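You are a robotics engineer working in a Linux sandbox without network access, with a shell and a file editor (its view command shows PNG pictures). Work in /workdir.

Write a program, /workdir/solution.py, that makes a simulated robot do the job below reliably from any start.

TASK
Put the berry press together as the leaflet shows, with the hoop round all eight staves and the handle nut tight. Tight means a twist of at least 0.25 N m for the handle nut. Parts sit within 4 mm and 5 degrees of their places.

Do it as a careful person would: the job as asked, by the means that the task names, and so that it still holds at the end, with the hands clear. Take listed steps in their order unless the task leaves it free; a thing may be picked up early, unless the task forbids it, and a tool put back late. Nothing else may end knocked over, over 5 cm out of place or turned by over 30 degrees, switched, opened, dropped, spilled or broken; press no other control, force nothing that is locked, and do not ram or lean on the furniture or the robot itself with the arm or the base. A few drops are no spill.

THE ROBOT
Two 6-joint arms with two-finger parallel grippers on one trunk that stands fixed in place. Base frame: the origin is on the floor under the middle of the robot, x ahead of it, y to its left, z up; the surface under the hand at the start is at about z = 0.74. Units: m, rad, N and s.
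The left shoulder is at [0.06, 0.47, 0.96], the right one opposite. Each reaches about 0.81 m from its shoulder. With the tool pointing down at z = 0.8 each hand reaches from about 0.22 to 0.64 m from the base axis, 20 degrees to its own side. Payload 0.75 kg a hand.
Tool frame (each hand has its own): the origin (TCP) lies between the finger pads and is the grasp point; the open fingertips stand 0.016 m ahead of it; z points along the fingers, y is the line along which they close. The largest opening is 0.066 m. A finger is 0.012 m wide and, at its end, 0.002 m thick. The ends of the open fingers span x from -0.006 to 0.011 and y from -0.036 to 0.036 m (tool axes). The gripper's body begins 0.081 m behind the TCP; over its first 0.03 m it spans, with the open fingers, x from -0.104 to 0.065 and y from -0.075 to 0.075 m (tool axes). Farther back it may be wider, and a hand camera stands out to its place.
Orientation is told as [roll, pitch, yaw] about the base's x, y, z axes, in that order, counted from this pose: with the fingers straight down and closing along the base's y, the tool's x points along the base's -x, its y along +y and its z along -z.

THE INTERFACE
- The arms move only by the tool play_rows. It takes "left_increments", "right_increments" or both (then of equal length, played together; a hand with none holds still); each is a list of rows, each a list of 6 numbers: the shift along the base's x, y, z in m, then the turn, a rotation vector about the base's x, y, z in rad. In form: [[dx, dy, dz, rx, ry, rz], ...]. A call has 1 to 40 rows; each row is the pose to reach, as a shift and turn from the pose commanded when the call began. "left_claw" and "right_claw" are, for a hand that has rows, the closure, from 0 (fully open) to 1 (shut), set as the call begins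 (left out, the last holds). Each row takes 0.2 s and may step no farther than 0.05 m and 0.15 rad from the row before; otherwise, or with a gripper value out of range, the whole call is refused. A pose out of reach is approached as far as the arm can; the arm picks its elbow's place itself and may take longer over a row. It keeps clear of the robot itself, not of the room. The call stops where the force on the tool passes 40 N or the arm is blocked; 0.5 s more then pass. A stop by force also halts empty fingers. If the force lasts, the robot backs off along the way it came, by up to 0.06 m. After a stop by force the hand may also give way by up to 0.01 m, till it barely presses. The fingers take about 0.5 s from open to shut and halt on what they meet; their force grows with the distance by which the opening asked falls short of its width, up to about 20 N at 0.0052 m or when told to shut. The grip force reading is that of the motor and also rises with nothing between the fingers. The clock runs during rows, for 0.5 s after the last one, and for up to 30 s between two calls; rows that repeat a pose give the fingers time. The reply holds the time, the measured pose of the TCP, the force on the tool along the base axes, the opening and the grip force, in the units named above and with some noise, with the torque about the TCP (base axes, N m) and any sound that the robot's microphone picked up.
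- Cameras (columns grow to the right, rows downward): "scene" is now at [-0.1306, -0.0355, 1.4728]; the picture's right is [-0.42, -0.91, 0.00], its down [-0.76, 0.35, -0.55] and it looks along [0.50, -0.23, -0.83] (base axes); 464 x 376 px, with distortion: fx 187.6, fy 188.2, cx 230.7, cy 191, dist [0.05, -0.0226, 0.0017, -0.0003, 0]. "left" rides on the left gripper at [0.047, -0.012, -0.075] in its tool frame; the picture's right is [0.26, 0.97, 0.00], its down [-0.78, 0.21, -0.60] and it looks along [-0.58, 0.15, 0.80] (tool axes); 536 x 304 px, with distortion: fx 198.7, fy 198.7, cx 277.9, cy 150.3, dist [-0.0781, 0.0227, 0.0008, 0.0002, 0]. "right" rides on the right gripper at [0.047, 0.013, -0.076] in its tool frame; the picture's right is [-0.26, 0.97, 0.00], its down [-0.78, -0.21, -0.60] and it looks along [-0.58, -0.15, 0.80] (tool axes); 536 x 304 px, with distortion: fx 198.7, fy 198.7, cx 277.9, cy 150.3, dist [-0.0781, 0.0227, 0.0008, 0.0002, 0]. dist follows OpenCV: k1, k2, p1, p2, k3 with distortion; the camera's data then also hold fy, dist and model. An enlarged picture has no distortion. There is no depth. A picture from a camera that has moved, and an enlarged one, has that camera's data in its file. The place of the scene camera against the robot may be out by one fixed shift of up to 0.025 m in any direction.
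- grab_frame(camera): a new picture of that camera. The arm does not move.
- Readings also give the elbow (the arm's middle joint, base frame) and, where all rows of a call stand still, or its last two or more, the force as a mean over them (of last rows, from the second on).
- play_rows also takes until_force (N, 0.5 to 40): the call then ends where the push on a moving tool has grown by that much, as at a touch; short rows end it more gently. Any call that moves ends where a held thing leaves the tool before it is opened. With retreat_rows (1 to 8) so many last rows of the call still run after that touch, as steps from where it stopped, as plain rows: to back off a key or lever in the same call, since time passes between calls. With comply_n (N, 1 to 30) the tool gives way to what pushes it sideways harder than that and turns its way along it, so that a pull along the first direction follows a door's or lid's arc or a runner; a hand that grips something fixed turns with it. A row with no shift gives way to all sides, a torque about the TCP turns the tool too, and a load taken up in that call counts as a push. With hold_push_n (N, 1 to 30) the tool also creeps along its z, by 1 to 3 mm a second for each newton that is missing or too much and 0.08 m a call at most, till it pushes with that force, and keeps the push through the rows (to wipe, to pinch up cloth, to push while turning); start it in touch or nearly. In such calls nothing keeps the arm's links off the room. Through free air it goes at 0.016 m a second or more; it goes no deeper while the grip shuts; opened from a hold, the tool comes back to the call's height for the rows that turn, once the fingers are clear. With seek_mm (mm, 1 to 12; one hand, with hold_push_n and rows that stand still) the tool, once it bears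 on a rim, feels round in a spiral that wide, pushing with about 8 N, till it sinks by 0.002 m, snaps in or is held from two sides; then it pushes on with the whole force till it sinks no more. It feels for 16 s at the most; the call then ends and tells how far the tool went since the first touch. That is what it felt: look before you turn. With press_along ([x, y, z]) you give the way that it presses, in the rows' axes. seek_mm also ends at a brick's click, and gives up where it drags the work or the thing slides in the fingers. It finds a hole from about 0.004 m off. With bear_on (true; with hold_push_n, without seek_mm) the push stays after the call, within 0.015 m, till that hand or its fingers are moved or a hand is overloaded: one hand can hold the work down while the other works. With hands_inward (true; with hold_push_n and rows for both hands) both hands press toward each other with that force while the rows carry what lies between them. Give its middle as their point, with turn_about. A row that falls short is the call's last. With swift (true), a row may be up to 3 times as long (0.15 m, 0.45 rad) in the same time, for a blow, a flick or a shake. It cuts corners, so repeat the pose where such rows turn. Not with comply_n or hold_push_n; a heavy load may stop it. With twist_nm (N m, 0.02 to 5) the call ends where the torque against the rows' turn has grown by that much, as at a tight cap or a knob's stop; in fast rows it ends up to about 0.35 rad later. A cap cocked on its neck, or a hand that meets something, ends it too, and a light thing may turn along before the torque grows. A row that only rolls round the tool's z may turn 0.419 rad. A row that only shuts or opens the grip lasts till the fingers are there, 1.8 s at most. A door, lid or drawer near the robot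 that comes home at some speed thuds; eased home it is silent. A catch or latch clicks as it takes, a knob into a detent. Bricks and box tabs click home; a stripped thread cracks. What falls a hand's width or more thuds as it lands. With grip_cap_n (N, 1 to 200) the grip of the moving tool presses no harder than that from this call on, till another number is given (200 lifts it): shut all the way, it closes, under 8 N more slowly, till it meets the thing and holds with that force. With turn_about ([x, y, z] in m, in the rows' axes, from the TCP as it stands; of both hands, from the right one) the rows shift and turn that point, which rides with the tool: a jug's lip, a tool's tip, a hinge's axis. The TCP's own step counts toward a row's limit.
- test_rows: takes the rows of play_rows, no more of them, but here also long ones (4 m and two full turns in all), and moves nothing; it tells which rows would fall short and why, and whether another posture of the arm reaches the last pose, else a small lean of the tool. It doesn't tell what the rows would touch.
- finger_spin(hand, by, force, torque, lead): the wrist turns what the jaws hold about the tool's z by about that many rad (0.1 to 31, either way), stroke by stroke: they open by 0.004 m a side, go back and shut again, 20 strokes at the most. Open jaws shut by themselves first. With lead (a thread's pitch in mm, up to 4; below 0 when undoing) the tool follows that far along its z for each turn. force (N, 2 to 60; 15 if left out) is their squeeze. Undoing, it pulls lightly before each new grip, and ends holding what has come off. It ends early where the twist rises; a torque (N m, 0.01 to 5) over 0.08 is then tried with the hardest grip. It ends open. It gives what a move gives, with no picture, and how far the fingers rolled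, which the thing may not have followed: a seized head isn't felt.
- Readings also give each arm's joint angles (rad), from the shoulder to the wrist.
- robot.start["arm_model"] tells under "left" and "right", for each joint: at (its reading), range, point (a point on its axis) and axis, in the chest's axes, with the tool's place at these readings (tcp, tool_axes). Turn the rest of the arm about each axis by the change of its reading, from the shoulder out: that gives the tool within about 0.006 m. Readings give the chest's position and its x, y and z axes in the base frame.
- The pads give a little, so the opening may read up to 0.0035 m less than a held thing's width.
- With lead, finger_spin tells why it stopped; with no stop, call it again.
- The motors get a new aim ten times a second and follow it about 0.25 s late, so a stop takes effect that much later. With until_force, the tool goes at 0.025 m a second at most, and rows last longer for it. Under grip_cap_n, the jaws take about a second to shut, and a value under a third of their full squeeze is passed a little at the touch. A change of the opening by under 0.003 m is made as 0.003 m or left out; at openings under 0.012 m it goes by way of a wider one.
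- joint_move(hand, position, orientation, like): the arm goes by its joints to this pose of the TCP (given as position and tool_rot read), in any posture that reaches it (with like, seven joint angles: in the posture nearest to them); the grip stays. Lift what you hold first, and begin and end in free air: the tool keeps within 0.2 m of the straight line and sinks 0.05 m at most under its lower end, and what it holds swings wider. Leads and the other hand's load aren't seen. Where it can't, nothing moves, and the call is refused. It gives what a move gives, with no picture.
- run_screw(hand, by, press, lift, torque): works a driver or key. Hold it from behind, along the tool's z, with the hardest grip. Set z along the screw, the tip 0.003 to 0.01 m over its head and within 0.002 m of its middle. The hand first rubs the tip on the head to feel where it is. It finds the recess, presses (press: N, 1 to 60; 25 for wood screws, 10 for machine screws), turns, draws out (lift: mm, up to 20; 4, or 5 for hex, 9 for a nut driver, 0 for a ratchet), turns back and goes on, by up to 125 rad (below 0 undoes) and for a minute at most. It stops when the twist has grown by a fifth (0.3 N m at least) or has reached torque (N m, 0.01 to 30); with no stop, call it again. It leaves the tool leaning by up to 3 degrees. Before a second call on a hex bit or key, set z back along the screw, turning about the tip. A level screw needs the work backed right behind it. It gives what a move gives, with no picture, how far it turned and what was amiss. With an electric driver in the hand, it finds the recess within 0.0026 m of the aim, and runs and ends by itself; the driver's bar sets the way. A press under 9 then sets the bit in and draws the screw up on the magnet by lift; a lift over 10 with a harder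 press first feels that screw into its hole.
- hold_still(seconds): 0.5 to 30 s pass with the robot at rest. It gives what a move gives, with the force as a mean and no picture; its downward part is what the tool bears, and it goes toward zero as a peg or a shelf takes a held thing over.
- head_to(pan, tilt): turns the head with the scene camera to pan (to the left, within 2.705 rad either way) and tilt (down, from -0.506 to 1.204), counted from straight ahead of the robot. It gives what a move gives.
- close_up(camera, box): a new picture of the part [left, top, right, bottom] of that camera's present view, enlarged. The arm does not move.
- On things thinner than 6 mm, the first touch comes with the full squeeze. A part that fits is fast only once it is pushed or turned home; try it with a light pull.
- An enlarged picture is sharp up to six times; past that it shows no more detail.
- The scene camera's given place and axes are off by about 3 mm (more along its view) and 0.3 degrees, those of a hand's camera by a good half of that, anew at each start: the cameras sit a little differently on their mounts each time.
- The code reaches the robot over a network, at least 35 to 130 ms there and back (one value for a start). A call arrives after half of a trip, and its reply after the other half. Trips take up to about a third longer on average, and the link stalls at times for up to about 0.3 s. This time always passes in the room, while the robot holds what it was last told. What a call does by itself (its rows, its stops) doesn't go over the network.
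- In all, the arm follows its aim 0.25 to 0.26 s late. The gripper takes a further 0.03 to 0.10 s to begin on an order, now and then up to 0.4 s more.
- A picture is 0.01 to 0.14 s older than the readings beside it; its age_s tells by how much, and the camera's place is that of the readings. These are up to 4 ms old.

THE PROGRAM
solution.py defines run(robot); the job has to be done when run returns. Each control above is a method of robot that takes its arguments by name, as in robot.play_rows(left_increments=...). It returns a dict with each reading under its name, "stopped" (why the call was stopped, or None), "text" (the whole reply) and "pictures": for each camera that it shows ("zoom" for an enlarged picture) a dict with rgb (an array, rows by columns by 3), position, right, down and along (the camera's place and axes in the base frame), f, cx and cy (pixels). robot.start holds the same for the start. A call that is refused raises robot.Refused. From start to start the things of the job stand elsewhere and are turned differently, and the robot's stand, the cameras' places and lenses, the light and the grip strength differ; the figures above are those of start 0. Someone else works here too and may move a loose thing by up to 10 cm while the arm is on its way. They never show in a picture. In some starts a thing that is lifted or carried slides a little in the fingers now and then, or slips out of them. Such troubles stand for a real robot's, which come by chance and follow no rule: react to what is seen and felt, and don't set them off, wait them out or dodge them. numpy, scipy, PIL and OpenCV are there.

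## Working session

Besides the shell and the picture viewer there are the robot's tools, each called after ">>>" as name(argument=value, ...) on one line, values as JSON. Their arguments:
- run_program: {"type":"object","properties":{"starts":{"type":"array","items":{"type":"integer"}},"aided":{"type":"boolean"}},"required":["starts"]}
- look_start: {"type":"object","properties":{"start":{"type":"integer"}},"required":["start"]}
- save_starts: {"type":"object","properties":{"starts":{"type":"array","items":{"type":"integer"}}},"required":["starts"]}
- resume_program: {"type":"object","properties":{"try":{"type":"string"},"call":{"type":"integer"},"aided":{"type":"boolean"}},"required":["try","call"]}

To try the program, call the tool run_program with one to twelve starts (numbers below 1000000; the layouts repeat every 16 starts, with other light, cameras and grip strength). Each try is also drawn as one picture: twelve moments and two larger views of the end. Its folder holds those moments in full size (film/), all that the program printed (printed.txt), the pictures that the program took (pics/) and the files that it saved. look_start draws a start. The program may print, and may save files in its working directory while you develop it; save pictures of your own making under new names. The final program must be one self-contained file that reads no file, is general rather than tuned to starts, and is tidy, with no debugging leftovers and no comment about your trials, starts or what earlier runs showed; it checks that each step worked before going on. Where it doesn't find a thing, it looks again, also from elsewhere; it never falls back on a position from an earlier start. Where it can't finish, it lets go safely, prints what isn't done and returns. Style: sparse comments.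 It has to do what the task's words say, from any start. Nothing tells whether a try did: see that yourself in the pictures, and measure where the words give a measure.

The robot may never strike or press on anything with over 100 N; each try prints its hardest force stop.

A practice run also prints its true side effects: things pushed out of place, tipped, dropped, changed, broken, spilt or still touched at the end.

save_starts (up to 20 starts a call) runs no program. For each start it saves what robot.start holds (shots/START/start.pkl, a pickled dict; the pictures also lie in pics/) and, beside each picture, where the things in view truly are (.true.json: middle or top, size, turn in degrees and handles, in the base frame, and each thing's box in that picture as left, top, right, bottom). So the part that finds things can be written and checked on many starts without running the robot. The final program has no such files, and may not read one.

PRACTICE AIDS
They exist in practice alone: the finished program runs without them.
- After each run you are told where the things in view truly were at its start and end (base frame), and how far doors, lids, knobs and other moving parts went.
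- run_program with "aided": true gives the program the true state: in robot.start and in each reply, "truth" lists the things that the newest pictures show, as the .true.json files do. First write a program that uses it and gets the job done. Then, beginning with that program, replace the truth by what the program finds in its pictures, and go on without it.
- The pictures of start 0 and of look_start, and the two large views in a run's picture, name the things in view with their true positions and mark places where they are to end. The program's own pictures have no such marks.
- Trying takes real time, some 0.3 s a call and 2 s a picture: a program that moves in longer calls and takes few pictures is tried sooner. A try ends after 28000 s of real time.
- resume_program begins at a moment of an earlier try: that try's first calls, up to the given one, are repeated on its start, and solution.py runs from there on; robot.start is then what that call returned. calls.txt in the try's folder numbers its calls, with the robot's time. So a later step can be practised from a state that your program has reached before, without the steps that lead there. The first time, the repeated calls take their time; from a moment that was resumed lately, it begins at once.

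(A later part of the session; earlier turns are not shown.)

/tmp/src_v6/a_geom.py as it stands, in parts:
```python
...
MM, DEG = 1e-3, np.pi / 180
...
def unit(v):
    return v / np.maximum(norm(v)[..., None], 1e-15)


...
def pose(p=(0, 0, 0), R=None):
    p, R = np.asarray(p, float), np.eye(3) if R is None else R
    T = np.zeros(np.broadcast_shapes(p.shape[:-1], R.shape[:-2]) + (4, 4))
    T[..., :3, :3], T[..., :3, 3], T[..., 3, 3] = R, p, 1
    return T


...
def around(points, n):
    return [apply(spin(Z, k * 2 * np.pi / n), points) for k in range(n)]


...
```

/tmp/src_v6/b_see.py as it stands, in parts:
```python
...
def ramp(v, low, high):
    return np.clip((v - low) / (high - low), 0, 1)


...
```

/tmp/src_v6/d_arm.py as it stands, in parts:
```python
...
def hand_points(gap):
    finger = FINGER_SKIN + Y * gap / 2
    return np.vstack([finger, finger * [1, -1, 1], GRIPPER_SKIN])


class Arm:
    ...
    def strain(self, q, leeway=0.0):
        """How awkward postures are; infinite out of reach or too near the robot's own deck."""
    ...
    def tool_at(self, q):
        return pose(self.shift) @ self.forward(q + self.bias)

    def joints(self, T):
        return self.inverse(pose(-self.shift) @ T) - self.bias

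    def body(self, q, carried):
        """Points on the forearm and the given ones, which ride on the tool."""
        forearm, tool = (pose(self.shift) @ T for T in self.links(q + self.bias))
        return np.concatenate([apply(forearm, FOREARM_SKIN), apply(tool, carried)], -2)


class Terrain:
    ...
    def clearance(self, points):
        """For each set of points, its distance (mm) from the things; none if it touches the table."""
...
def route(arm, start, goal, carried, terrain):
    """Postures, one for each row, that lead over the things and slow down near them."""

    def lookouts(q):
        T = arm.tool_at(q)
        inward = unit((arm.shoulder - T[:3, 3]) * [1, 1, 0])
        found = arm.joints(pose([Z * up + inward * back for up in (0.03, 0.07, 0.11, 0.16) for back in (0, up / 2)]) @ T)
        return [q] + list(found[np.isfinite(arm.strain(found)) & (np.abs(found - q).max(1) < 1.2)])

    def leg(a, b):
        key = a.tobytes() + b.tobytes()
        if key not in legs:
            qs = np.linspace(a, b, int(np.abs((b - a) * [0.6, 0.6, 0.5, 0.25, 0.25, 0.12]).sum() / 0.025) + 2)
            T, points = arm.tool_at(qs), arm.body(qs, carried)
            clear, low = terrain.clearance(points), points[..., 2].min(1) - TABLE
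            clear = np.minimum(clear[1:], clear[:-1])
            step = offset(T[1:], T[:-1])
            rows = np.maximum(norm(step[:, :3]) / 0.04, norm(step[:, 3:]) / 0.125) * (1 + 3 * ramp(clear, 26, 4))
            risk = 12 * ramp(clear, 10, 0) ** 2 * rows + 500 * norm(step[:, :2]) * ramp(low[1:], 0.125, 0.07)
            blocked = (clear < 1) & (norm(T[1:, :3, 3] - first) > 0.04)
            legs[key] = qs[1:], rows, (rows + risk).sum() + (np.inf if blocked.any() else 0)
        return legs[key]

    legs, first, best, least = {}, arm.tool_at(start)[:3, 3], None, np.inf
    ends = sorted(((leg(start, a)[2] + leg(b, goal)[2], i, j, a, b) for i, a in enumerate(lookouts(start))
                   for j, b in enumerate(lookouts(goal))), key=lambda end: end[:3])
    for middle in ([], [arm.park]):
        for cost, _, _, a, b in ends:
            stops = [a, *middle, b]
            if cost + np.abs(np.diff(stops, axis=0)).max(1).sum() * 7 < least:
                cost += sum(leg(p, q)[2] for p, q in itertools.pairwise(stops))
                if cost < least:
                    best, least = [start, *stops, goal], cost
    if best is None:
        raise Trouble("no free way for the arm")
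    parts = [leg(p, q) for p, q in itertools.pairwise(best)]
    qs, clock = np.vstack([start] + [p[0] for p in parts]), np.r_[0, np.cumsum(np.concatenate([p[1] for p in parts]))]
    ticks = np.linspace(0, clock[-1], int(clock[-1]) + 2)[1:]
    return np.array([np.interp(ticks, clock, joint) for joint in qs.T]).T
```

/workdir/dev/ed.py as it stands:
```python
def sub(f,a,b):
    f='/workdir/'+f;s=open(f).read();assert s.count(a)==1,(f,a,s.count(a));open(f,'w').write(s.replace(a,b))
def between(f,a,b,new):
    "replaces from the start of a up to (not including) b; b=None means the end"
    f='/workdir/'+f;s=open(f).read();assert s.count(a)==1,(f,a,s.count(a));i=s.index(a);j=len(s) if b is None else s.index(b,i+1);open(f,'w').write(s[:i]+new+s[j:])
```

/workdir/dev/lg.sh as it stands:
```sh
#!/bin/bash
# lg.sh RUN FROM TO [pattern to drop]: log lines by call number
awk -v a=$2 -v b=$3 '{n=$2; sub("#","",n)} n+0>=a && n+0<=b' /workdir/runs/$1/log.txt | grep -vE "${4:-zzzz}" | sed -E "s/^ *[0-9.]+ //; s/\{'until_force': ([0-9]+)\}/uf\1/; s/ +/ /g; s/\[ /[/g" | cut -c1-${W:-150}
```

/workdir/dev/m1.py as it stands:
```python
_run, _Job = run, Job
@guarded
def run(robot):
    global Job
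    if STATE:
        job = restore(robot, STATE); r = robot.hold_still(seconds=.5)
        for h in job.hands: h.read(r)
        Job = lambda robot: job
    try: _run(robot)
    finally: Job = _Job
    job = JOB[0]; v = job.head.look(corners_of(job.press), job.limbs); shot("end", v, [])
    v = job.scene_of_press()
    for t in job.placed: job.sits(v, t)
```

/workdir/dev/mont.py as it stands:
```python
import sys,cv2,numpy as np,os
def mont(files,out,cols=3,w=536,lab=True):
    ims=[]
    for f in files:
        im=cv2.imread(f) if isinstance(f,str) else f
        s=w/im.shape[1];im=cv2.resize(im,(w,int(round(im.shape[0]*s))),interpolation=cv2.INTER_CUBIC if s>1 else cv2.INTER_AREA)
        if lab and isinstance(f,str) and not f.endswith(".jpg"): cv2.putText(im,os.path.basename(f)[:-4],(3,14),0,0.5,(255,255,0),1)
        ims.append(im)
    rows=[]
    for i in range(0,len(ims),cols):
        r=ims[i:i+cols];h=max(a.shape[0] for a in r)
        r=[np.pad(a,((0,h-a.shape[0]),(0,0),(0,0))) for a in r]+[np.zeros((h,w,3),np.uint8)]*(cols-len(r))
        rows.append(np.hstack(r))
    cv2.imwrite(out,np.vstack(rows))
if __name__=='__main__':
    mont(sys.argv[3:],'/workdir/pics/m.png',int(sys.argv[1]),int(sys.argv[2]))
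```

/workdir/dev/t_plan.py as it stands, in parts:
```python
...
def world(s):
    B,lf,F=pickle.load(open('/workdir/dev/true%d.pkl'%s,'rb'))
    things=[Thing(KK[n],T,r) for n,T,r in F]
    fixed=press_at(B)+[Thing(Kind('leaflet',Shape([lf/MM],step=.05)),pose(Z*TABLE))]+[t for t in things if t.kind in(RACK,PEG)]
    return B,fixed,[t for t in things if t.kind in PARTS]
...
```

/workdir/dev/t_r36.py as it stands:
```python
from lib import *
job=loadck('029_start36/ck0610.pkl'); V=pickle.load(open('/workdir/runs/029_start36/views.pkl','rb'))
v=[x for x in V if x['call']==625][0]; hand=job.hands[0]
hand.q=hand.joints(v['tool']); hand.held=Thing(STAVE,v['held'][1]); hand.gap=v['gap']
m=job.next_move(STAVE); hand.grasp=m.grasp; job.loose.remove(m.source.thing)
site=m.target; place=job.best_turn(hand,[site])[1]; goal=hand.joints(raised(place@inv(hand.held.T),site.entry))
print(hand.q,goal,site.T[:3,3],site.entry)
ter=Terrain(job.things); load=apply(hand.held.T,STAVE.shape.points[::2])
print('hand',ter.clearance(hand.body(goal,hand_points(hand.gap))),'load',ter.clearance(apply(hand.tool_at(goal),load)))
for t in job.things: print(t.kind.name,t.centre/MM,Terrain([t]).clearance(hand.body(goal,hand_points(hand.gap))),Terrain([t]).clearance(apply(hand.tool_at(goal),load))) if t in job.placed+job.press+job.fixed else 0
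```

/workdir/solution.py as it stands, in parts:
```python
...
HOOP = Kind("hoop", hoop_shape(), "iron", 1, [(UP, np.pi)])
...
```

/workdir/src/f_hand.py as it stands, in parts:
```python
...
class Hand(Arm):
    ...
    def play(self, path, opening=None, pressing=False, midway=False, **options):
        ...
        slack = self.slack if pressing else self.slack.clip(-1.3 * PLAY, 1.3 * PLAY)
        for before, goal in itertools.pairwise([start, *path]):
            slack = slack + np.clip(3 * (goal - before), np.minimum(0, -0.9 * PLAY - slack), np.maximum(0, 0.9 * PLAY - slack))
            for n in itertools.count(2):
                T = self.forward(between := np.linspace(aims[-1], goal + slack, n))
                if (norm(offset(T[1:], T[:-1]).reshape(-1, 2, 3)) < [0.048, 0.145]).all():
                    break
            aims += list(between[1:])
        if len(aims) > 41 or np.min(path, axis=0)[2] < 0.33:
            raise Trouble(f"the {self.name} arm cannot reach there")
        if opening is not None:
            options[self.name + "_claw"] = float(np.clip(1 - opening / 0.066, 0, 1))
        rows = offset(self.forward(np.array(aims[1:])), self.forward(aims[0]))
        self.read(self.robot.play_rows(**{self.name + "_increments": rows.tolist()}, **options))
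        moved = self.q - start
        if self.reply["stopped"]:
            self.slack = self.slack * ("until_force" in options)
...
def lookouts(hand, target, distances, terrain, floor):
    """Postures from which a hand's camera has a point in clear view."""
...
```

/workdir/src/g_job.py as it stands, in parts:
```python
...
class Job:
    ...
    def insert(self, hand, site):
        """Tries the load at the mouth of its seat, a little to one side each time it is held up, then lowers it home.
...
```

```bash
cd /workdir; export OMP_NUM_THREADS=1 OPENBLAS_NUM_THREADS=1; cat > /tmp/e2.py <<'E'
import sys; sys.path.insert(0,'/workdir/dev')
from ed import *
f='src/d_arm.py'
between(f,'    def lookouts(q):','    def leg(a, b):','''    def detours(q, wide):
        """Postures near one end of the way, over it or also to its sides, each with its cost."""
        T = arm.tool_at(q)
        inward = unit((arm.shoulder - T[:3, 3]) * [1, 1, 0])
        shifts = [Z * up + inward * back for up in (0.03, 0.07, 0.11, 0.16) for back in (0, up / 2)]
        if wide:
            shifts += [Z * up + side * out for side in around(inward[None], 8) for up, out in ((0.01, 0.07), (0.05, 0.06), (0.05, 0.13), (0.11, 0.11))]
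        found = arm.joints(pose(np.vstack(shifts)) @ T)
        costs = arm.strain(found) + 40 * ramp(found[:, 2], 0.62, 0.45)
        return [(q, 0)] + [(p, cost) for p, cost in zip(found, costs) if np.isfinite(cost) and np.abs(p - q).max() < 1.2]

''')
between(f,'    ends = sorted(','    if best is None:','''    for wide in (False, True):
        outs = [(a, cost + leg(start, a)[2]) for a, cost in detours(start, wide)]
        ins = [(b, cost + leg(b, goal)[2]) for b, cost in detours(goal, wide)]
        ends = sorted(((out + back, a, b) for a, out in outs for b, back in ins), key=lambda end: end[0])[:400]
        for middle, (cost, a, b) in itertools.product(([], [arm.park]), ends):
            stops = [a, *middle, b]
            if cost + np.abs(np.diff(stops, axis=0)).max(1).sum() * 7 < least:
                cost += sum(leg(p, q)[2] for p, q in itertools.pairwise(stops))
                if cost < least:
                    best, least = [start, *stops, goal], cost
        if least < 150:
            break
''')
sub('src/f_hand.py','np.min(path, axis=0)[2] < 0.33:','np.min(path, axis=0)[2] < min(0.33, start[2] - 0.01):')
E
python3 /tmp/e2.py; cd dev; cat >> t_r36.py <<'E'
t0=time.time();carried=np.vstack([hand_points(hand.gap),load]);p=route(hand,hand.q,goal,carried,ter)
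print(time.time()-t0,len(p),p[:,2].min());print((hand.tool_at(p)[:,:3,3]/MM).round().T);print(ter.clearance(hand.body(p,carried)))
E
sed -i '/^for t in job.things: print/d' t_r36.py; python3 t_r36.py
```

```text
[-1.    0.4   1.74  0.28  0.7  -0.71] [-0.91  0.87  0.74  0.02  1.15 -0.14] [ 0.44 -0.05  0.78] 0.0395
hand 15.003799051673553 load 3.0
0.2962357997894287 14 0.7373645145798642
[[ 344.  344.  342.  343.  340.  347.  374.  395.  408.  418.  425.  432.  438.  445.]
 [  58.   58.   55.   20.  -14.  -39.  -46.  -50.  -51.  -52.  -52.  -52.  -52.  -51.]
 [ 908.  947.  982. 1000. 1017. 1018.  992.  971.  958.  948.  940.  932.  925.  917.]]
[28. 28. 28. 28. 28. 28. 28. 20. 14. 10.  7.  5.  5.  3.]
```

```bash
cd /workdir/dev; export OMP_NUM_THREADS=1 OPENBLAS_NUM_THREADS=1; sed -e 's/029_start36/029_start38/g; s/ck0610/ck0212/; s/==625/==228/; s/job.hands\[0\]/job.hands[1]/' t_r36.py > t_r38.py; python3 t_r38.py; cat build.sh
```

```text
[ 1.07  0.68  1.33  0.57  0.8  -1.18] [ 0.93  0.84  0.85 -0.66  1.55  1.75] [ 0.49 -0.09  0.78] 0.0395
hand 17.686062855911644 load 18.999999999999957
0.20415520668029785 29 0.6215485094262972
[[ 286.  286.  286.  285.  295.  305.  316.  327.  337.  348.  359.  369.  379.  389.  399.  409.  418.  427.  436.  444.  452.  459.  467.  473.  480.  486.  490.  490.  489.]
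 [ 104.  106.  104.   98.   91.   85.   77.   70.   62.   55.   47.   38.   30.   22.   13.    4.   -4.  -13.  -22.  -31.  -40.  -48.  -57.  -66.  -74.  -83.  -86.  -86.  -87.]
 [ 904.  944.  983. 1023. 1018. 1011. 1005.  999.  994.  990.  986.  982.  979.  977.  975.  974.  973.  973.  973.  974.  975.  976.  978.  980.  983.  986.  970.  938.  917.]]
[28.   28.   28.   28.   28.   28.   28.   28.   28.   28.   28.   28.   28.   28.   28.   28.   28.   28.   28.   28.   28.   28.   28.   28.   28.   28.   28.   20.   17.69]
#!/bin/bash
# build.sh [main.py [checkpoint.pkl]] : dev build of solution.py; no arguments = clean build
cd /workdir
if [ $# -eq 0 ]; then cat src/[a-z]_*.py > solution.py; exit; fi
cat src/[a-z]_*.py dev/zdev.py > solution.py
if [ -n "$2" ]; then python3 -c "import sys,zlib,base64;print('STATE=%r'%base64.b64encode(zlib.compress(open('$2','rb').read())))" >> solution.py; else echo "STATE=None" >> solution.py; fi
cat dev/$1 >> solution.py
python3 -m py_compile solution.py
```

```bash
cd /workdir; dev/build.sh m1.py
```

```text
(no output)
```

>>> run_program(starts=[48,49,51,53,60,61,62], aided=true)

```text
start 48: the program ran to its end; ended at 1289 s after 974 calls; force stops 0; side effects: none; picture: runs/034_start48/film.png
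truly, at the start (base frame, m): screw sleeve middle [0.392, 0.131, 0.775], turned 34.0 degrees; oak pressing disc middle [0.537, -0.711, 0.754], turned -31.0 degrees; spacer block middle [0.551, -0.181, 0.749], turned 78.0 degrees; spacer block middle [0.509, 0.193, 0.749], turned 159.0 degrees; thrust head middle [0.379, -0.777, 0.748], turned 82.0 degrees; brass ring middle [0.326, -0.641, 0.744], turned -78.0 degrees; basket stave middle [0.384, -0.083, 0.79], turned 66.0 degrees; basket stave middle [0.398, 0.206, 0.79], turned -57.0 degrees; basket stave middle [0.367, -0.216, 0.79], turned 101.0 degrees; basket stave middle [0.46, 0.167, 0.746], turned 84.0 degrees; basket stave middle [0.315, -0.258, 0.79], turned 93.0 degrees; basket stave middle [0.58, 0.189, 0.746], turned -92.0 degrees; basket stave middle [0.434, -0.156, 0.79], turned -141.0 degrees; basket stave middle [0.31, 0.073, 0.79], turned -122.0 degrees; iron hoop middle [0.453, -0.484, 0.748], turned -24.0 degrees; handle nut middle [0.678, -0.306, 0.752], turned 5.0 degrees
truly, at the end (base frame, m): screw sleeve middle [0.496, -0.299, 0.811], turned 40.0 degrees; oak pressing disc middle [0.496, -0.3, 0.86], turned -31.0 degrees; spacer block middle [0.496, -0.3, 0.883], turned 89.0 degrees; spacer block middle [0.495, -0.3, 0.901], turned -88.0 degrees; thrust head middle [0.494, -0.3, 0.918], turned 83.0 degrees; brass ring middle [0.494, -0.3, 0.93], turned -141.0 degrees; basket stave middle [0.536, -0.259, 0.826], turned 45.0 degrees; basket stave middle [0.495, -0.358, 0.826], turned 90.0 degrees; basket stave middle [0.553, -0.3, 0.826], turned 180.0 degrees; basket stave middle [0.454, -0.341, 0.826], turned -135.0 degrees; basket stave middle [0.495, -0.242, 0.826], turned -90.0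 degrees; basket stave middle [0.454, -0.259, 0.826], turned 134.0 degrees; basket stave middle [0.536, -0.341, 0.826], turned -45.0 degrees; basket stave middle [0.437, -0.3, 0.826], turned -180.0 degrees; iron hoop middle [0.495, -0.301, 0.864], turned -90.0 degrees; handle nut middle [0.495, -0.3, 0.946], turned -54.0 degrees
The press is together and its handle nut is tight.

start 49: the program ran to its end; ended at 1320 s after 1079 calls; force stops 0; side effects: none; picture: runs/034_start49/film.png
truly, at the start (base frame, m): screw sleeve middle [0.392, 0.027, 0.775], turned 27.0 degrees; oak pressing disc middle [0.3, -0.365, 0.754], turned 83.0 degrees; spacer block middle [0.355, 0.227, 0.749], turned 18.0 degrees; spacer block middle [0.483, 0.356, 0.749], turned 106.0 degrees; thrust head middle [0.274, -0.505, 0.748], turned -170.0 degrees; brass ring middle [0.361, -0.481, 0.744], turned -69.0 degrees; basket stave middle [0.317, 0.042, 0.79], turned 66.0 degrees; basket stave middle [0.254, -0.075, 0.79], turned 109.0 degrees; basket stave middle [0.602, -0.147, 0.79], turned -49.0 degrees; basket stave middle [0.309, -0.182, 0.79], turned -87.0 degrees; basket stave middle [0.468, -0.012, 0.79], turned -23.0 degrees; basket stave middle [0.515, -0.057, 0.79], turned 77.0 degrees; basket stave middle [0.314, -0.071, 0.79], turned -35.0 degrees; basket stave middle [0.656, -0.105, 0.79], turned -78.0 degrees; iron hoop middle [0.521, -0.504, 0.748], turned -106.0 degrees; handle nut middle [0.312, -0.25, 0.752], turned -142.0 degrees
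truly, at the end (base frame, m): screw sleeve middle [0.446, -0.15, 0.811], turned -71.0 degrees; oak pressing disc middle [0.446, -0.15, 0.86], turned -34.0 degrees; spacer block middle [0.446, -0.15, 0.883], turned 51.0 degrees; spacer block middle [0.445, -0.15, 0.901], turned 44.0 degrees; thrust head middle [0.445, -0.151, 0.918], turned 15.0 degrees; brass ring middle [0.445, -0.149, 0.93], turned -137.0 degrees; basket stave middle [0.445, -0.208, 0.826], turned 90.0 degrees; basket stave middle [0.503, -0.15, 0.826], turned 180.0 degrees; basket stave middle [0.486, -0.109, 0.826], turned -135.0 degrees; basket stave middle [0.486, -0.192, 0.826], turned -44.0 degrees; basket stave middle [0.404, -0.191, 0.826], turned -135.0 degrees; basket stave middle [0.445, -0.092, 0.826], turned 90.0 degrees; basket stave middle [0.387, -0.15, 0.826], turned 180.0 degrees; basket stave middle [0.405, -0.109, 0.826], turned -45.0 degrees; iron hoop middle [0.444, -0.151, 0.864], turned 90.0 degrees; handle nut middle [0.445, -0.15, 0.946], turned -127.0 degrees
The press is together and its handle nut is tight.

start 51: the program ran to its end; ended at 1227 s after 934 calls; force stops 0; side effects: none; picture: runs/034_start51/film.png
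truly, at the start (base frame, m): screw sleeve middle [0.424, -0.201, 0.775], turned 167.0 degrees; oak pressing disc middle [0.322, -0.537, 0.754], turned 133.0 degrees; spacer block middle [0.382, -0.046, 0.749], turned -96.0 degrees; spacer block middle [0.334, 0.095, 0.749], turned 5.0 degrees; thrust head middle [0.278, -0.855, 0.748], turned -178.0 degrees; brass ring middle [0.329, -0.707, 0.744], turned -98.0 degrees; basket stave middle [0.607, 0.035, 0.79], turned -37.0 degrees; basket stave middle [0.274, -0.201, 0.79], turned -27.0 degrees; basket stave middle [0.319, -0.415, 0.79], turned 138.0 degrees; basket stave middle [0.667, -0.124, 0.79], turned 76.0 degrees; basket stave middle [0.543, -0.191, 0.79], turned 135.0 degrees; basket stave middle [0.546, 0.112, 0.79], turned -14.0 degrees; basket stave middle [0.562, -0.299, 0.79], turned 50.0 degrees; basket stave middle [0.479, -0.227, 0.79], turned -53.0 degrees; iron hoop middle [0.501, -0.566, 0.748], turned 89.0 degrees; handle nut middle [0.271, -0.307, 0.752], turned -108.0 degrees
truly, at the end (base frame, m): screw sleeve middle [0.446, -0.35, 0.811], turned -17.0 degrees; oak pressing disc middle [0.445, -0.349, 0.86], turned 106.0 degrees; spacer block middle [0.446, -0.35, 0.883], turned 74.0 degrees; spacer block middle [0.445, -0.35, 0.901], turned -71.0 degrees; thrust head middle [0.445, -0.35, 0.918], turned -175.0 degrees; brass ring middle [0.446, -0.35, 0.93], turned 179.0 degrees; basket stave middle [0.445, -0.408, 0.826], turned -90.0 degrees; basket stave middle [0.486, -0.391, 0.826], turned 135.0 degrees; basket stave middle [0.387, -0.35, 0.826], turned -179.0 degrees; basket stave middle [0.404, -0.391, 0.826], turned -135.0 degrees; basket stave middle [0.486, -0.309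, 0.826], turned -135.0 degrees; basket stave middle [0.404, -0.309, 0.826], turned 134.0 degrees; basket stave middle [0.445, -0.293, 0.826], turned -90.0 degrees; basket stave middle [0.503, -0.35, 0.826], turned 0.0 degrees; iron hoop middle [0.445, -0.35, 0.864], turned -90.0 degrees; handle nut middle [0.445, -0.35, 0.946], turned -11.0 degrees
The press is together and its handle nut is tight.

start 53: the program ran to its end; ended at 1056 s after 863 calls; force stops 0; side effects: none; picture: runs/034_start53/film.png
truly, at the start (base frame, m): screw sleeve middle [0.363, 0.148, 0.775], turned 88.0 degrees; oak pressing disc middle [0.332, -0.416, 0.754], turned 88.0 degrees; spacer block middle [0.29, -0.038, 0.749], turned 175.0 degrees; spacer block middle [0.322, 0.24, 0.749], turned -127.0 degrees; thrust head middle [0.448, -0.663, 0.748], turned 172.0 degrees; brass ring middle [0.374, -0.59, 0.744], turned -76.0 degrees; basket stave middle [0.342, 0.052, 0.79], turned -178.0 degrees; basket stave middle [0.449, 0.231, 0.79], turned 46.0 degrees; basket stave middle [0.605, 0.205, 0.79], turned -102.0 degrees; basket stave middle [0.424, -0.107, 0.79], turned 162.0 degrees; basket stave middle [0.37, -0.035, 0.79], turned -113.0 degrees; basket stave middle [0.565, 0.01, 0.79], turned -129.0 degrees; basket stave middle [0.564, -0.165, 0.79], turned -72.0 degrees; basket stave middle [0.555, -0.211, 0.79], turned 93.0 degrees; iron hoop middle [0.535, -0.415, 0.748], turned 80.0 degrees; handle nut middle [0.287, -0.165, 0.752], turned 66.0 degrees
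truly, at the end (base frame, m): screw sleeve middle [0.446, -0.25, 0.811], turned 158.0 degrees; oak pressing disc middle [0.446, -0.249, 0.86], turned 15.0 degrees; spacer block middle [0.446, -0.249, 0.883], turned 175.0 degrees; spacer block middle [0.445, -0.25, 0.901], turned 105.0 degrees; thrust head middle [0.445, -0.249, 0.918], turned 175.0 degrees; brass ring middle [0.446, -0.249, 0.93], turned -96.0 degrees; basket stave middle [0.486, -0.209, 0.826], turned -135.0 degrees; basket stave middle [0.445, -0.308, 0.826], turned -90.0 degrees; basket stave middle [0.404, -0.209, 0.826], turned 135.0 degrees; basket stave middle [0.486, -0.291, 0.826], turned 135.0 degrees; basket stave middle [0.445, -0.192, 0.826], turned -90.0 degrees; basket stave middle [0.387, -0.25, 0.826], turned -180.0 degrees; basket stave middle [0.503, -0.25, 0.826], turned 0.0 degrees; basket stave middle [0.404, -0.291, 0.826], turned 45.0 degrees; iron hoop middle [0.445, -0.25, 0.864], turned 90.0 degrees; handle nut middle [0.445, -0.25, 0.946], turned -45.0 degrees
The press is together and its handle nut is tight.

start 60: the program ran to its end; ended at 1093 s after 871 calls; force stops 0; side effects: none; picture: runs/034_start60/film.png
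truly, at the start (base frame, m): screw sleeve middle [0.359, -0.213, 0.775], turned -94.0 degrees; oak pressing disc middle [0.359, -0.313, 0.754], turned 102.0 degrees; spacer block middle [0.398, 0.031, 0.749], turned 108.0 degrees; spacer block middle [0.354, 0.176, 0.749], turned 167.0 degrees; thrust head middle [0.385, -0.458, 0.748], turned -84.0 degrees; brass ring middle [0.377, -0.548, 0.744], turned -98.0 degrees; basket stave middle [0.59, -0.027, 0.79], turned -179.0 degrees; basket stave middle [0.689, 0.228, 0.79], turned 102.0 degrees; basket stave middle [0.308, -0.157, 0.79], turned 75.0 degrees; basket stave middle [0.31, 0.098, 0.79], turned -29.0 degrees; basket stave middle [0.398, -0.11, 0.79], turned -24.0 degrees; basket stave middle [0.462, -0.032, 0.79], turned 71.0 degrees; basket stave middle [0.437, 0.205, 0.79], turned 176.0 degrees; basket stave middle [0.659, -0.148, 0.79], turned -36.0 degrees; iron hoop middle [0.575, -0.397, 0.748], turned -124.0 degrees; handle nut middle [0.344, -0.071, 0.752], turned 76.0 degrees
truly, at the end (base frame, m): screw sleeve middle [0.496, -0.15, 0.811], turned 161.0 degrees; oak pressing disc middle [0.496, -0.15, 0.86], turned 2.0 degrees; spacer block middle [0.496, -0.149, 0.883], turned 52.0 degrees; spacer block middle [0.495, -0.151, 0.901], turned 78.0 degrees; thrust head middle [0.496, -0.149, 0.918], turned -176.0 degrees; brass ring middle [0.495, -0.149, 0.93], turned -170.0 degrees; basket stave middle [0.454, -0.109, 0.826], turned 135.0 degrees; basket stave middle [0.495, -0.208, 0.826], turned -90.0 degrees; basket stave middle [0.537, -0.191, 0.826], turned 135.0 degrees; basket stave middle [0.495, -0.092, 0.826], turned -90.0 degrees; basket stave middle [0.553, -0.15, 0.826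], turned 0.0 degrees; basket stave middle [0.437, -0.15, 0.826], turned -180.0 degrees; basket stave middle [0.536, -0.109, 0.826], turned -135.0 degrees; basket stave middle [0.454, -0.191, 0.826], turned 45.0 degrees; iron hoop middle [0.494, -0.15, 0.864], turned -90.0 degrees; handle nut middle [0.495, -0.15, 0.946], turned 126.0 degrees
The press is together and its handle nut is tight.

start 61: the program ran to its end; ended at 1254 s after 965 calls; force stops 0; side effects: none; picture: runs/034_start61/film.png
truly, at the start (base frame, m): screw sleeve middle [0.685, -0.223, 0.775], turned -1.0 degrees; oak pressing disc middle [0.357, -0.491, 0.754], turned -46.0 degrees; spacer block middle [0.349, -0.205, 0.749], turned 163.0 degrees; spacer block middle [0.393, 0.115, 0.749], turned 83.0 degrees; thrust head middle [0.579, -0.66, 0.748], turned 76.0 degrees; brass ring middle [0.505, -0.646, 0.744], turned -62.0 degrees; basket stave middle [0.654, -0.302, 0.79], turned 10.0 degrees; basket stave middle [0.325, 0.177, 0.79], turned 112.0 degrees; basket stave middle [0.709, -0.169, 0.79], turned -25.0 degrees; basket stave middle [0.655, -0.371, 0.79], turned -163.0 degrees; basket stave middle [0.418, -0.108, 0.79], turned 177.0 degrees; basket stave middle [0.632, -0.217, 0.79], turned -116.0 degrees; basket stave middle [0.675, 0.139, 0.79], turned 167.0 degrees; basket stave middle [0.393, -0.02, 0.79], turned -175.0 degrees; iron hoop middle [0.564, -0.508, 0.748], turned 177.0 degrees; handle nut middle [0.331, -0.296, 0.752], turned 31.0 degrees
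truly, at the end (base frame, m): screw sleeve middle [0.496, -0.299, 0.811], turned 103.0 degrees; oak pressing disc middle [0.496, -0.299, 0.86], turned -32.0 degrees; spacer block middle [0.496, -0.3, 0.883], turned 148.0 degrees; spacer block middle [0.496, -0.299, 0.901], turned 86.0 degrees; thrust head middle [0.496, -0.301, 0.918], turned -36.0 degrees; brass ring middle [0.496, -0.3, 0.93], turned -15.0 degrees; basket stave middle [0.438, -0.3, 0.826], turned 0.0 degrees; basket stave middle [0.536, -0.259, 0.826], turned -135.0 degrees; basket stave middle [0.455, -0.341, 0.826], turned 45.0 degrees; basket stave middle [0.495, -0.242, 0.826], turned 90.0 degrees; basket stave middle [0.553, -0.3, 0.826], turned 180.0 degrees; basket stave middle [0.496, -0.358, 0.826], turned -90.0 degrees; basket stave middle [0.454, -0.259, 0.826], turned -44.0 degrees; basket stave middle [0.536, -0.341, 0.826], turned 136.0 degrees; iron hoop middle [0.496, -0.3, 0.864], turned 90.0 degrees; handle nut middle [0.495, -0.3, 0.946], turned 132.0 degrees
The press is together and its handle nut is tight.

start 62: the program ran to its end; ended at 1347 s after 1198 calls; force stops 0; side effects: none; picture: runs/034_start62/film.png
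truly, at the start (base frame, m): screw sleeve middle [0.356, 0.203, 0.775], turned 70.0 degrees; oak pressing disc middle [0.277, -0.364, 0.754], turned 86.0 degrees; spacer block middle [0.285, 0.103, 0.749], turned 50.0 degrees; spacer block middle [0.561, 0.009, 0.749], turned -128.0 degrees; thrust head middle [0.302, -0.585, 0.748], turned 135.0 degrees; brass ring middle [0.458, -0.598, 0.744], turned -81.0 degrees; basket stave middle [0.618, -0.181, 0.79], turned 173.0 degrees; basket stave middle [0.601, -0.115, 0.79], turned 89.0 degrees; basket stave middle [0.691, 0.163, 0.79], turned -26.0 degrees; basket stave middle [0.37, 0.297, 0.79], turned -114.0 degrees; basket stave middle [0.435, 0.345, 0.79], turned 3.0 degrees; basket stave middle [0.556, -0.076, 0.79], turned -84.0 degrees; basket stave middle [0.324, -0.024, 0.79], turned -10.0 degrees; basket stave middle [0.531, 0.337, 0.746], turned -117.0 degrees; iron hoop middle [0.433, -0.36, 0.748], turned -93.0 degrees; handle nut middle [0.597, -0.296, 0.752], turned 21.0 degrees
truly, at the end (base frame, m): screw sleeve middle [0.446, -0.149, 0.811], turned 126.0 degrees; oak pressing disc middle [0.446, -0.15, 0.86], turned -35.0 degrees; spacer block middle [0.446, -0.149, 0.883], turned -56.0 degrees; spacer block middle [0.444, -0.151, 0.901], turned 22.0 degrees; thrust head middle [0.445, -0.151, 0.918], turned -46.0 degrees; brass ring middle [0.445, -0.151, 0.93], turned -97.0 degrees; basket stave middle [0.445, -0.092, 0.826], turned 90.0 degrees; basket stave middle [0.445, -0.208, 0.826], turned 90.0 degrees; basket stave middle [0.404, -0.191, 0.826], turned 45.0 degrees; basket stave middle [0.486, -0.192, 0.826], turned 135.0 degrees; basket stave middle [0.387, -0.15, 0.826],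 turned 0.0 degrees; basket stave middle [0.503, -0.15, 0.826], turned 0.0 degrees; basket stave middle [0.486, -0.109, 0.826], turned -135.0 degrees; basket stave middle [0.404, -0.109, 0.826], turned 135.0 degrees; iron hoop middle [0.446, -0.15, 0.864], turned 90.0 degrees; handle nut middle [0.445, -0.15, 0.946], turned -48.0 degrees
The press is together and its handle nut is tight.
```

```bash
cd /workdir; cp solution.py /tmp/sol_034.py; cat > dev/sum.sh <<'E'
#!/bin/bash
cd /workdir/runs; for d in $1; do n=$(grep -c " PICK " $d/log.txt); echo "$d picks $n $(grep -h 'END real' $d/log.txt | sed 's/.*END//') BUG $(grep -c BUG $d/log.txt) tw $(grep -c 'TWIST' $d/log.txt) cr $(grep -c CRANK $d/log.txt): $(grep -h TROUBLE $d/log.txt | sed 's/.*#\([0-9]*\) TROUBLE/\1/; s/the right arm was stopped on its way: stopped//; s/the left arm was stopped on its way: stopped//' | cut -c1-75 | awk '{k=$0; sub(/^[0-9]* /,"",k); if(!(k in s)){s[k]=$1}; c[k]++} END{for(k in c) printf "[%s x%d @%s] ", k, c[k], s[k]}' | cut -c1-420)"; grep -h "HOOP" $d/log.txt | sed 's/.*HOOP/    HOOP/'; grep -h -B3 "tight True" $d/log.txt | grep -o " M [-0-9.]*" | tr '\n' ' '; echo; done
E
chmod +x dev/sum.sh; dev/sum.sh '034*'; cd dev; python3 t_hooperr2.py '034_*' | tail -6
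```

```text
034_start48 picks 22  real 1871 BUG 0 tw 1 cr 1: [the hoop is not where it was x1 @586] 
    HOOP truth [-0.   1.6 -0.5] [([0.495, -0.301, 0.864], -90.0, 0)] [0, 0, 0, 0, 0, 0, 0, 0]
 M 0.94  M -0.13  M 0.04 
034_start49 picks 21  real 2111 BUG 0 tw 1 cr 1: [the pressing disc is not where it was x1 @552] [the spacer is not where it was x1 @837] [the spacer does not go in x1 @765] 
    HOOP truth [ 0.6  1.  -0.5] [([0.444, -0.151, 0.864], 90.0, 0)] [0, 0, 0, 0, 0, 0, 0, 1]
 M 0.89  M -0.11  M 0.01 
034_start51 picks 19  real 1819 BUG 0 tw 1 cr 1: [the brass ring slipped out of the fingers x1 @787] 
    HOOP truth [ 0.  -0.2 -0.5] [([0.445, -0.35, 0.864], -90.0, 0)] [0, 0, 0, 0, 0, 0, 1, 0]
 M 1.06  M -0.12  M -0.02 
034_start53 picks 19  real 1651 BUG 0 tw 1 cr 1: 
    HOOP truth [-0.3 -0.  -0.5] [([0.445, -0.25, 0.864], 90.0, 0)] [0, 1, 0, 0, 0, 1, 0, 1]
 M 0.89  M -0.13  M 0.09 
034_start60 picks 17  real 1638 BUG 0 tw 2 cr 1: 
    HOOP truth [-0.3 -0.7 -0.5] [([0.494, -0.15, 0.864], -90.0, 0)] [0, 1, 0, 0, 0, 0, 0, 0]
 M 1.17  M -0.07  M 0.11 
034_start61 picks 20  real 1802 BUG 0 tw 2 cr 1: [there is no room for the fingers at the sleeve x1 @83] [no stave is within reach x1 @513] [the pressing disc is not where it was x1 @648] 
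    HOOP truth [-1.6  0.1 -0.5] [([0.496, -0.3, 0.864], 90.0, 0)] [1, 0, 1, 1, 0, 0, 0, 0]
 M 0.98  M -0.07  M -0.07 
034_start62 picks 21  real 2143 BUG 0 tw 1 cr 1: [ in row 8 (right hand): the held thing left the tool; the commanded po x1 @1007] [the pressing disc is not where it was x1 @811] 
    HOOP truth [-1.2  0.2 -0.5] [([0.446, -0.15, 0.864], 90.0, 0)] [1, 0, 0, 0, 0, 0, 0, 0]
 M 0.96  M 0.07  M -0.06 
last rms 0.87 max 1.58 [-0.3  0.3]
first rms 0.69 max 1.12 [-0.   0.4]
second rms 0.61 max 0.98 [-0.   0.3]
all rms 0.63 max 1.22 [-0.1  0.3]
from1 rms 0.70 max 1.27 [-0.2  0.3]
above rms 0.62 max 1.04 [-0.   0.4]
```

```bash
cd /workdir; W=150 dev/lg.sh 034_start49 600 840 'play|refit|press|creep|SITS' | cut -c1-140 | head -60; echo; W=170 dev/lg.sh 034_start61 470 560 'play|refit|press|creep|feel|lower|SITS|load' | head; echo;  W=170 dev/lg.sh 034_start62 985 1060 'play|refit|press|creep|feel|lower|SITS' | head; echo; W=170 dev/lg.sh 034_start51 765 830 'play|refit|press|creep|feel|lower|SITS' | head
```

```text
#601 load sup 0.67 seen 88 [-0. -0.1 0.2] [-0.1 -0.1 0. ] truth [-0.2 -0.4 0.2]
#605 PICK spacer left at [349.5 211.1 749. ] rest 0 w 54 tilt 54 skew 0 cost 4.5 to [440.2 -166.2 873.5] None real 1216
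#622 load sup 0.83 seen 64 [-1.3 0.1 -0.3] [-0. -0. 0.1] truth [-0.1 3.5 -0.3]
#627 load sup 0.81 seen 68 [0.1 -0. 0.1] [-0. 0.1 0.1] truth [0.5 -0.1 0.4]
#633 feel left 7.0 [0.1 0.4 7. ]
#639 load sup 0.75 seen 98 [0.1 0.1 -0.3] [-0. 0.6 -0. ] truth [0.3 -0. -0.1]
#647 feel left 1.1 [0.7 1.2 1.1]
#653 feel left 17.5 [0.7 -0.4 17.5]
#653 lower [0.7 -0.4 13.5]
#659 load sup 0.78 seen 102 [0.3 0.1 -0.5] [-0. 0.3 0. ] truth [0.5 0.2 0.4]
#665 feel left 15.0 [-0.4 -1.1 15. ]
#671 load sup 0.80 seen 103 [0.5 0.1 -0.9] [-0.1 2.9 0.2] truth [0.5 0.6 0.2]
#679 feel left 8.4 [0.1 0.1 8.4]
#685 load sup 0.75 seen 158 [0.7 0. -0.5] [0.1 0.5 -0.2] truth [-1.3 0.9 0.5]
#695 feel left 8.4 [-1.4 -1.2 8.3]
#701 load sup 0.81 seen 122 [-0. -0.5 0.6] [0.1 0.5 -0.3] truth [-1.1 -0.1 0.1]
#707 feel left 5.2 [2.3 3. 5.2]
#713 load sup 0.83 seen 131 [0. 0.1 -0.8] [-0. -0.9 0.1] truth [-1.1 0.9 0.2]
#718 feel left 11.9 [0.7 0.4 11.9]
#724 load sup 0.71 seen 111 [0.5 -0.1 0.1] [-0. 0.6 0.1] truth [-1.1 1.4 0.4]
#733 feel left 11.9 [-1.5 1.1 11.9]
#739 load sup 0.76 seen 157 [0. 0.3 0.2] [-0. 0.1 0. ] truth [-0.6 1. -0.1]
#749 feel left 14.6 [-0.2 0.5 14.6]
#755 load sup 0.73 seen 156 [0.3 0.2 -0.1] [0. 0.4 -0.1] truth [-1. 0.7 0.7]
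#764 feel left 14.8 [0.3 -0.3 14.9]
#765 TROUBLE the spacer does not go in
#765 FREE [('spacer', 51.2), (None, 52.0)]
#772 feel left 10.5 [1.1 1.2 10.4]
#772 lower [1.1 1.2 -1.6]
#788 found spacer [299.6 1.6 749. ] rest 0 score 0.94
#788 PICK spacer right at [299.6 1.6 749. ] rest 0 w 54 tilt 0 skew 0 cost 1.2 to [440.2 -166.2 873.5] None real 1512
#808 load sup 0.84 seen 116 [-0.4 -0.2 -0.9] [0. -0.1 -0. ] truth [-1.7 -0.5 -0.2]
#814 load sup 0.64 seen 161 [-0.1 -0.1 -0.3] [-0.1 0.5 -0. ] truth [-0.2 -0.1 -0.6]
#818 feel left 2.6 [-0. -0.6 2.6]
#823 feel left 4.3 [-0.1 0.1 4.3]
#823 lower [-0.1 0.1 0.3]
#825 load sup 0.41 seen 49 [0. 0. 0.] [-0. 0. 0.] truth [-0.3 0.2 -0.3]
#832 placed spacer truth [-0.4 -0. -0.5]
#832 PICK spacer left at [477.2 339.7 749. ] rest 0 w 54 tilt 54 skew 0 cost 4.7 to [440.2 -166.2 891.5] None real 1578
#837 TROUBLE the spacer is not where it was
#837 FREE [(None, 66.0), (None, 62.0)]

#471 PICK stave right at [300. -0.3 790. ] rest 0 w 6 tilt 14 skew 0 cost 1.4 to [436.5 -254. 775.5] None real 883
#513 placed stave truth [-0.8 0.8 -0.5]
#513 TROUBLE no stave is within reach
#513 FREE [(None, 49.0), (None, 13.9)]
#530 found stave [615.6 -213. 790. ] rest 0 score 0.91
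#530 PICK stave right at [615.6 -213. 790. ] rest 0 w 6 tilt 24 skew 0 cost 3.2 to [476.9 -353.2 775.5] None real 983

#987 load sup 0.72 seen 20 [0.1 0.1 -0.7] [0. -0.1 0. ] truth [0.3 0.4 -0.6]
#991 placed spacer truth [0.8 1.2 -0.5]
#991 PICK thrust head right at [286.4 -571.7 748. ] rest 0 w 36 tilt 18 skew 0 cost 0.5 to [429.7 -135.9 909.5] None real 1693
#1006 load sup 0.90 seen 89 [1. -0.1 0.7] [0. 0.1 0. ] truth [3.6 0.1 0.2]
#1007 TROUBLE the right arm was stopped on its way: stopped in row 8 (right hand): the held thing left the tool; the commanded pose is now the measured one
#1007 FREE [(None, 65.9), ('thrust head', 0.0)]
#1028 found thrust head [325.7 -559.6 748. ] rest 0 score 0.69
#1028 PICK thrust head right at [325.7 -559.6 748. ] rest 0 w 36 tilt 14 skew 0 cost 0.3 to [429.7 -135.9 909.5] None real 1736
#1042 load sup 0.89 seen 90 [-0.6 -0.1 -0.2] [-0. -5.9 -0.1] truth [3.8 -0.2 0.1]
#1047 load sup 0.93 seen 118 [0. 0.1 -0. ] [-0.1 -0.4 -0.1] truth [-0. 0.6 1.8]

#767 load sup 0.90 seen 92 [-0.1 -0.1 0.1] [0.1 -0.4 0. ] truth [-0.4 -0.2 0.3]
#771 placed thrust head truth [0. -0.2 -0.5]
#771 PICK brass ring right at [347.8 -703. 744. ] rest 0 w 32 tilt 9 skew 0 cost 5.0 to [462.7 -345.5 925.5] None real 1472
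#787 TROUBLE the brass ring slipped out of the fingers
#787 FREE [(None, 49.0), ('brass ring', 0.0)]
#808 found brass ring [345.1 -700.9 744. ] rest 0 score 0.87
#808 PICK brass ring right at [345.1 -700.9 744. ] rest 0 w 32 tilt 9 skew 0 cost 5.0 to [462.7 -345.5 925.5] None real 1506
#823 load sup 0.76 seen 67 [-0.6 -0.1 0.5] [0. -5.9 0. ] truth [-0.5 -0.6 -0.8]
#828 load sup 0.82 seen 154 [0.6 -0.2 0.2] [-0. 11.4 -0. ] truth [0.7 -1.1 -1.1]
```

```bash
cd /workdir; W=150 dev/lg.sh 034_start49 623 666 'refit|creep|SITS|until_force' | cut -c1-150 | head -70; python3 dev/mont.py 3 430 runs/034_start49/v0627_load*.jpg runs/034_start49/v0671_load*.jpg runs/034_start49/v0755_load*.jpg
```

```text
#623 play l 23 mFalse err [1.6 -3.9 -11.5] [1.5 2.5 -0. ] q 0.66 0.72 F [-6.6 12. -0.6] gap 51.2 
#625 press sup 0.79 seen 143 [-0.3 -0.1 0.1] [-0. 0. -0.2]
#626 press(scene) sup 0.80 seen 893 [0.5 -0.1 -0.4] [0.1 -0. -0.1]
#627 load sup 0.81 seen 68 [0.1 -0. 0.1] [-0. 0.1 0.1] truth [0.5 -0.1 0.4]
#628 play l 1 err [1.5 0.3 -10.4] [0.8 0.5 0.2] q 0.81 0.60 F [12.3 -20.5 -0.7] gap 51.2 
#629 play l 1 err [-0.1 0.3 -0.2] [0.1 0.1 -0. ] q 0.83 0.59 F [9.3 -15. -2.2] gap 51.2 
#630 play l 1 p err [-0.6 -0.4 0.8] [-0.2 -0.3 -0. ] q 0.85 0.57 F [11. -20.1 -1.1] gap 51.2 
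#631 play l 6 u6 p err [-0.5 -0. 7.4] [-0.4 -0.6 -0.2] q 0.87 0.54 F [-0.5 0.8 -1.6] gap 51.2 STOP
#632 play l 4 u6 p err [-0.6 0.2 7.6] [-0.5 -0.4 0. ] q 0.87 0.54 F [-1.5 4.3 -0.3] gap 51.2 STOP
#633 play l 1 p err [0.1 0.3 2.4] [-0. -0.1 0.2] q 0.85 0.56 F [-6.7 11.1 1.3] gap 51.2 
#633 feel left 7.0 [0.1 0.4 7. ]
#634 play l 3 err [1.7 0.2 -3.7] [0.4 0. 0.4] q 0.77 0.64 F [-4.3 5.4 -3.8] gap 51.2 
#635 play l 2 mFalse err [-0.6 -0.9 -5.2] [0.4 0.5 -0.3] q 0.77 0.64 F [6.7 -13.2 -0.6] gap 51.2 
#637 press sup 0.68 seen 112 [-0.2 -0.4 -0.1] [-0.1 0. -0.1]
#638 press(scene) sup 0.79 seen 891 [0.6 -0.2 -0.4] [0.1 -0. -0.1]
#639 load sup 0.75 seen 98 [0.1 0.1 -0.3] [-0. 0.6 -0. ] truth [0.3 -0. -0.1]
#640 play l 2 err [-0.4 0.4 -4.8] [0.4 0.2 -0.3] q 0.84 0.57 F [11.2 -19.7 -0.7] gap 51.2 
#641 play l 1 err [0.2 0.9 -2.6] [0.2 0. -0. ] q 0.85 0.56 F [7.1 -11.3 -2.1] gap 51.2 
#642 play l 1 err [0.4 -1.2 9.8] [-0.6 -0.4 0.3] q 0.83 0.58 F [-1.9 5.8 -4.1] gap 51.2 
#643 play l 1 err [-2. -1.8 2.4] [-0.4 -0. -0.3] q 0.84 0.56 F [3.3 -8.4 1.8] gap 51.2 
#644 play l 1 err [-0.9 0.1 -1.9] [0.1 -0.3 -0.2] q 0.86 0.56 F [4.3 -8.4 2.4] gap 51.2 
#645 play l 1 p err [0.2 0.2 0.8] [-0. -0.1 0.1] q 0.86 0.55 F [-0.2 -0.6 0.4] gap 51.2 
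#646 play l 5 u6 p err [0.1 0.7 4.6] [-0.5 -0.1 0.1] q 0.88 0.52 F [0.8 -0.6 4.3] gap 51.2 
#647 play l 2 u6 p err [0.7 1.2 1.1] [-0.1 -0.1 0.3] q 0.88 0.53 F [2.2 -4.1 0.5] gap 51.2 STOP
#647 feel left 1.1 [0.7 1.2 1.1]
#648 play l 1 p err [-0.5 -0.2 -0.3] [-0.3 0.1 -0.1] q 0.89 0.51 F [5.4 -9.9 0.6] gap 51.2 
#649 play l 14 u7 p err [0.4 1. 17.4] [-1.5 -0.8 -0.4] q 0.99 0.37 F [3.8 -4.1 5.2] gap 51.2 
#650 play l 4 u7 p err [1.1 0.9 11.4] [-1.1 -0.7 -0.3] q 0.99 0.37 F [4.7 -10.3 -0.8] gap 51.2 STOP
#651 play l 3 u7 p err [1.9 0.5 13.7] [-1.4 -0.9 -0.1] q 0.99 0.37 F [4.3 -7.7 0.6] gap 51.2 STOP
#652 play l 1 p err [2.1 -0. 7.7] [-0.5 -0.3 0.1] q 0.95 0.41 F [-7.9 16.2 1.8] gap 51.2 
#653 play l 1 p err [0.5 -0.6 2. ] [-0.2 -0.1 -0.2] q 0.95 0.41 F [-1.8 5.9 1.9] gap 51.2 
#653 feel left 17.5 [0.7 -0.4 17.5]
#653 lower [0.7 -0.4 13.5]
#654 play l 9 err [3.1 -5.4 11.9] [-0.7 -0.1 0.2] q 0.71 0.66 F [1.4 0.4 -5.1] gap 51.2 
#655 play l 2 mFalse err [-0.7 0.8 -1.8] [0. -0.3 -0.3] q 0.82 0.60 F [11.8 -20. 0.4] gap 51.2 
#657 press sup 0.67 seen 92 [0.3 -0.7 -0.1] [-0.1 -0. -0.1]
#658 press(scene) sup 0.79 seen 895 [0.5 -0.1 -0.4] [0.1 -0. -0.1]
#659 load sup 0.78 seen 102 [0.3 0.1 -0.5] [-0. 0.3 0. ] truth [0.5 0.2 0.4]
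#660 play l 2 err [-1.9 -0.7 9.6] [-0.6 0.1 0.1] q 0.80 0.59 F [-9. 16.2 -0.9] gap 51.2 
#661 play l 1 err [-0. 0.4 1.9] [-0.3 -0.2 0.2] q 0.82 0.57 F [-0.2 -0.9 4.4] gap 51.2 
#662 play l 1 err [0.3 0.1 -1.8] [0. 0.1 -0. ] q 0.82 0.57 F [-9.8 16.4 -0.6] gap 51.2 
#663 play l 1 p err [0. -0.4 -0.4] [0. -0.2 -0.3] q 0.83 0.55 F [3.5 -9. 6.5] gap 51.2 
#664 play l 5 u6 p err [0.6 -0.6 9.7] [-0.7 -0.8 -0.2] q 0.85 0.53 F [0.3 -0.6 2. ] gap 51.2 STOP
#665 play l 1 p err [-0.6 -1.1 8.4] [-0.3 -0.5 -0.4] q 0.83 0.55 F [-9.6 16.2 -1.6] gap 51.2 
#665 feel left 15.0 [-0.4 -1.1 15. ]
#666 play l 2 err [-0.6 -2.2 5.8] [-0.3 -0.4 -0.6] q 0.75 0.62 F [-8.1 13.5 -3.4] gap 51.2 
```

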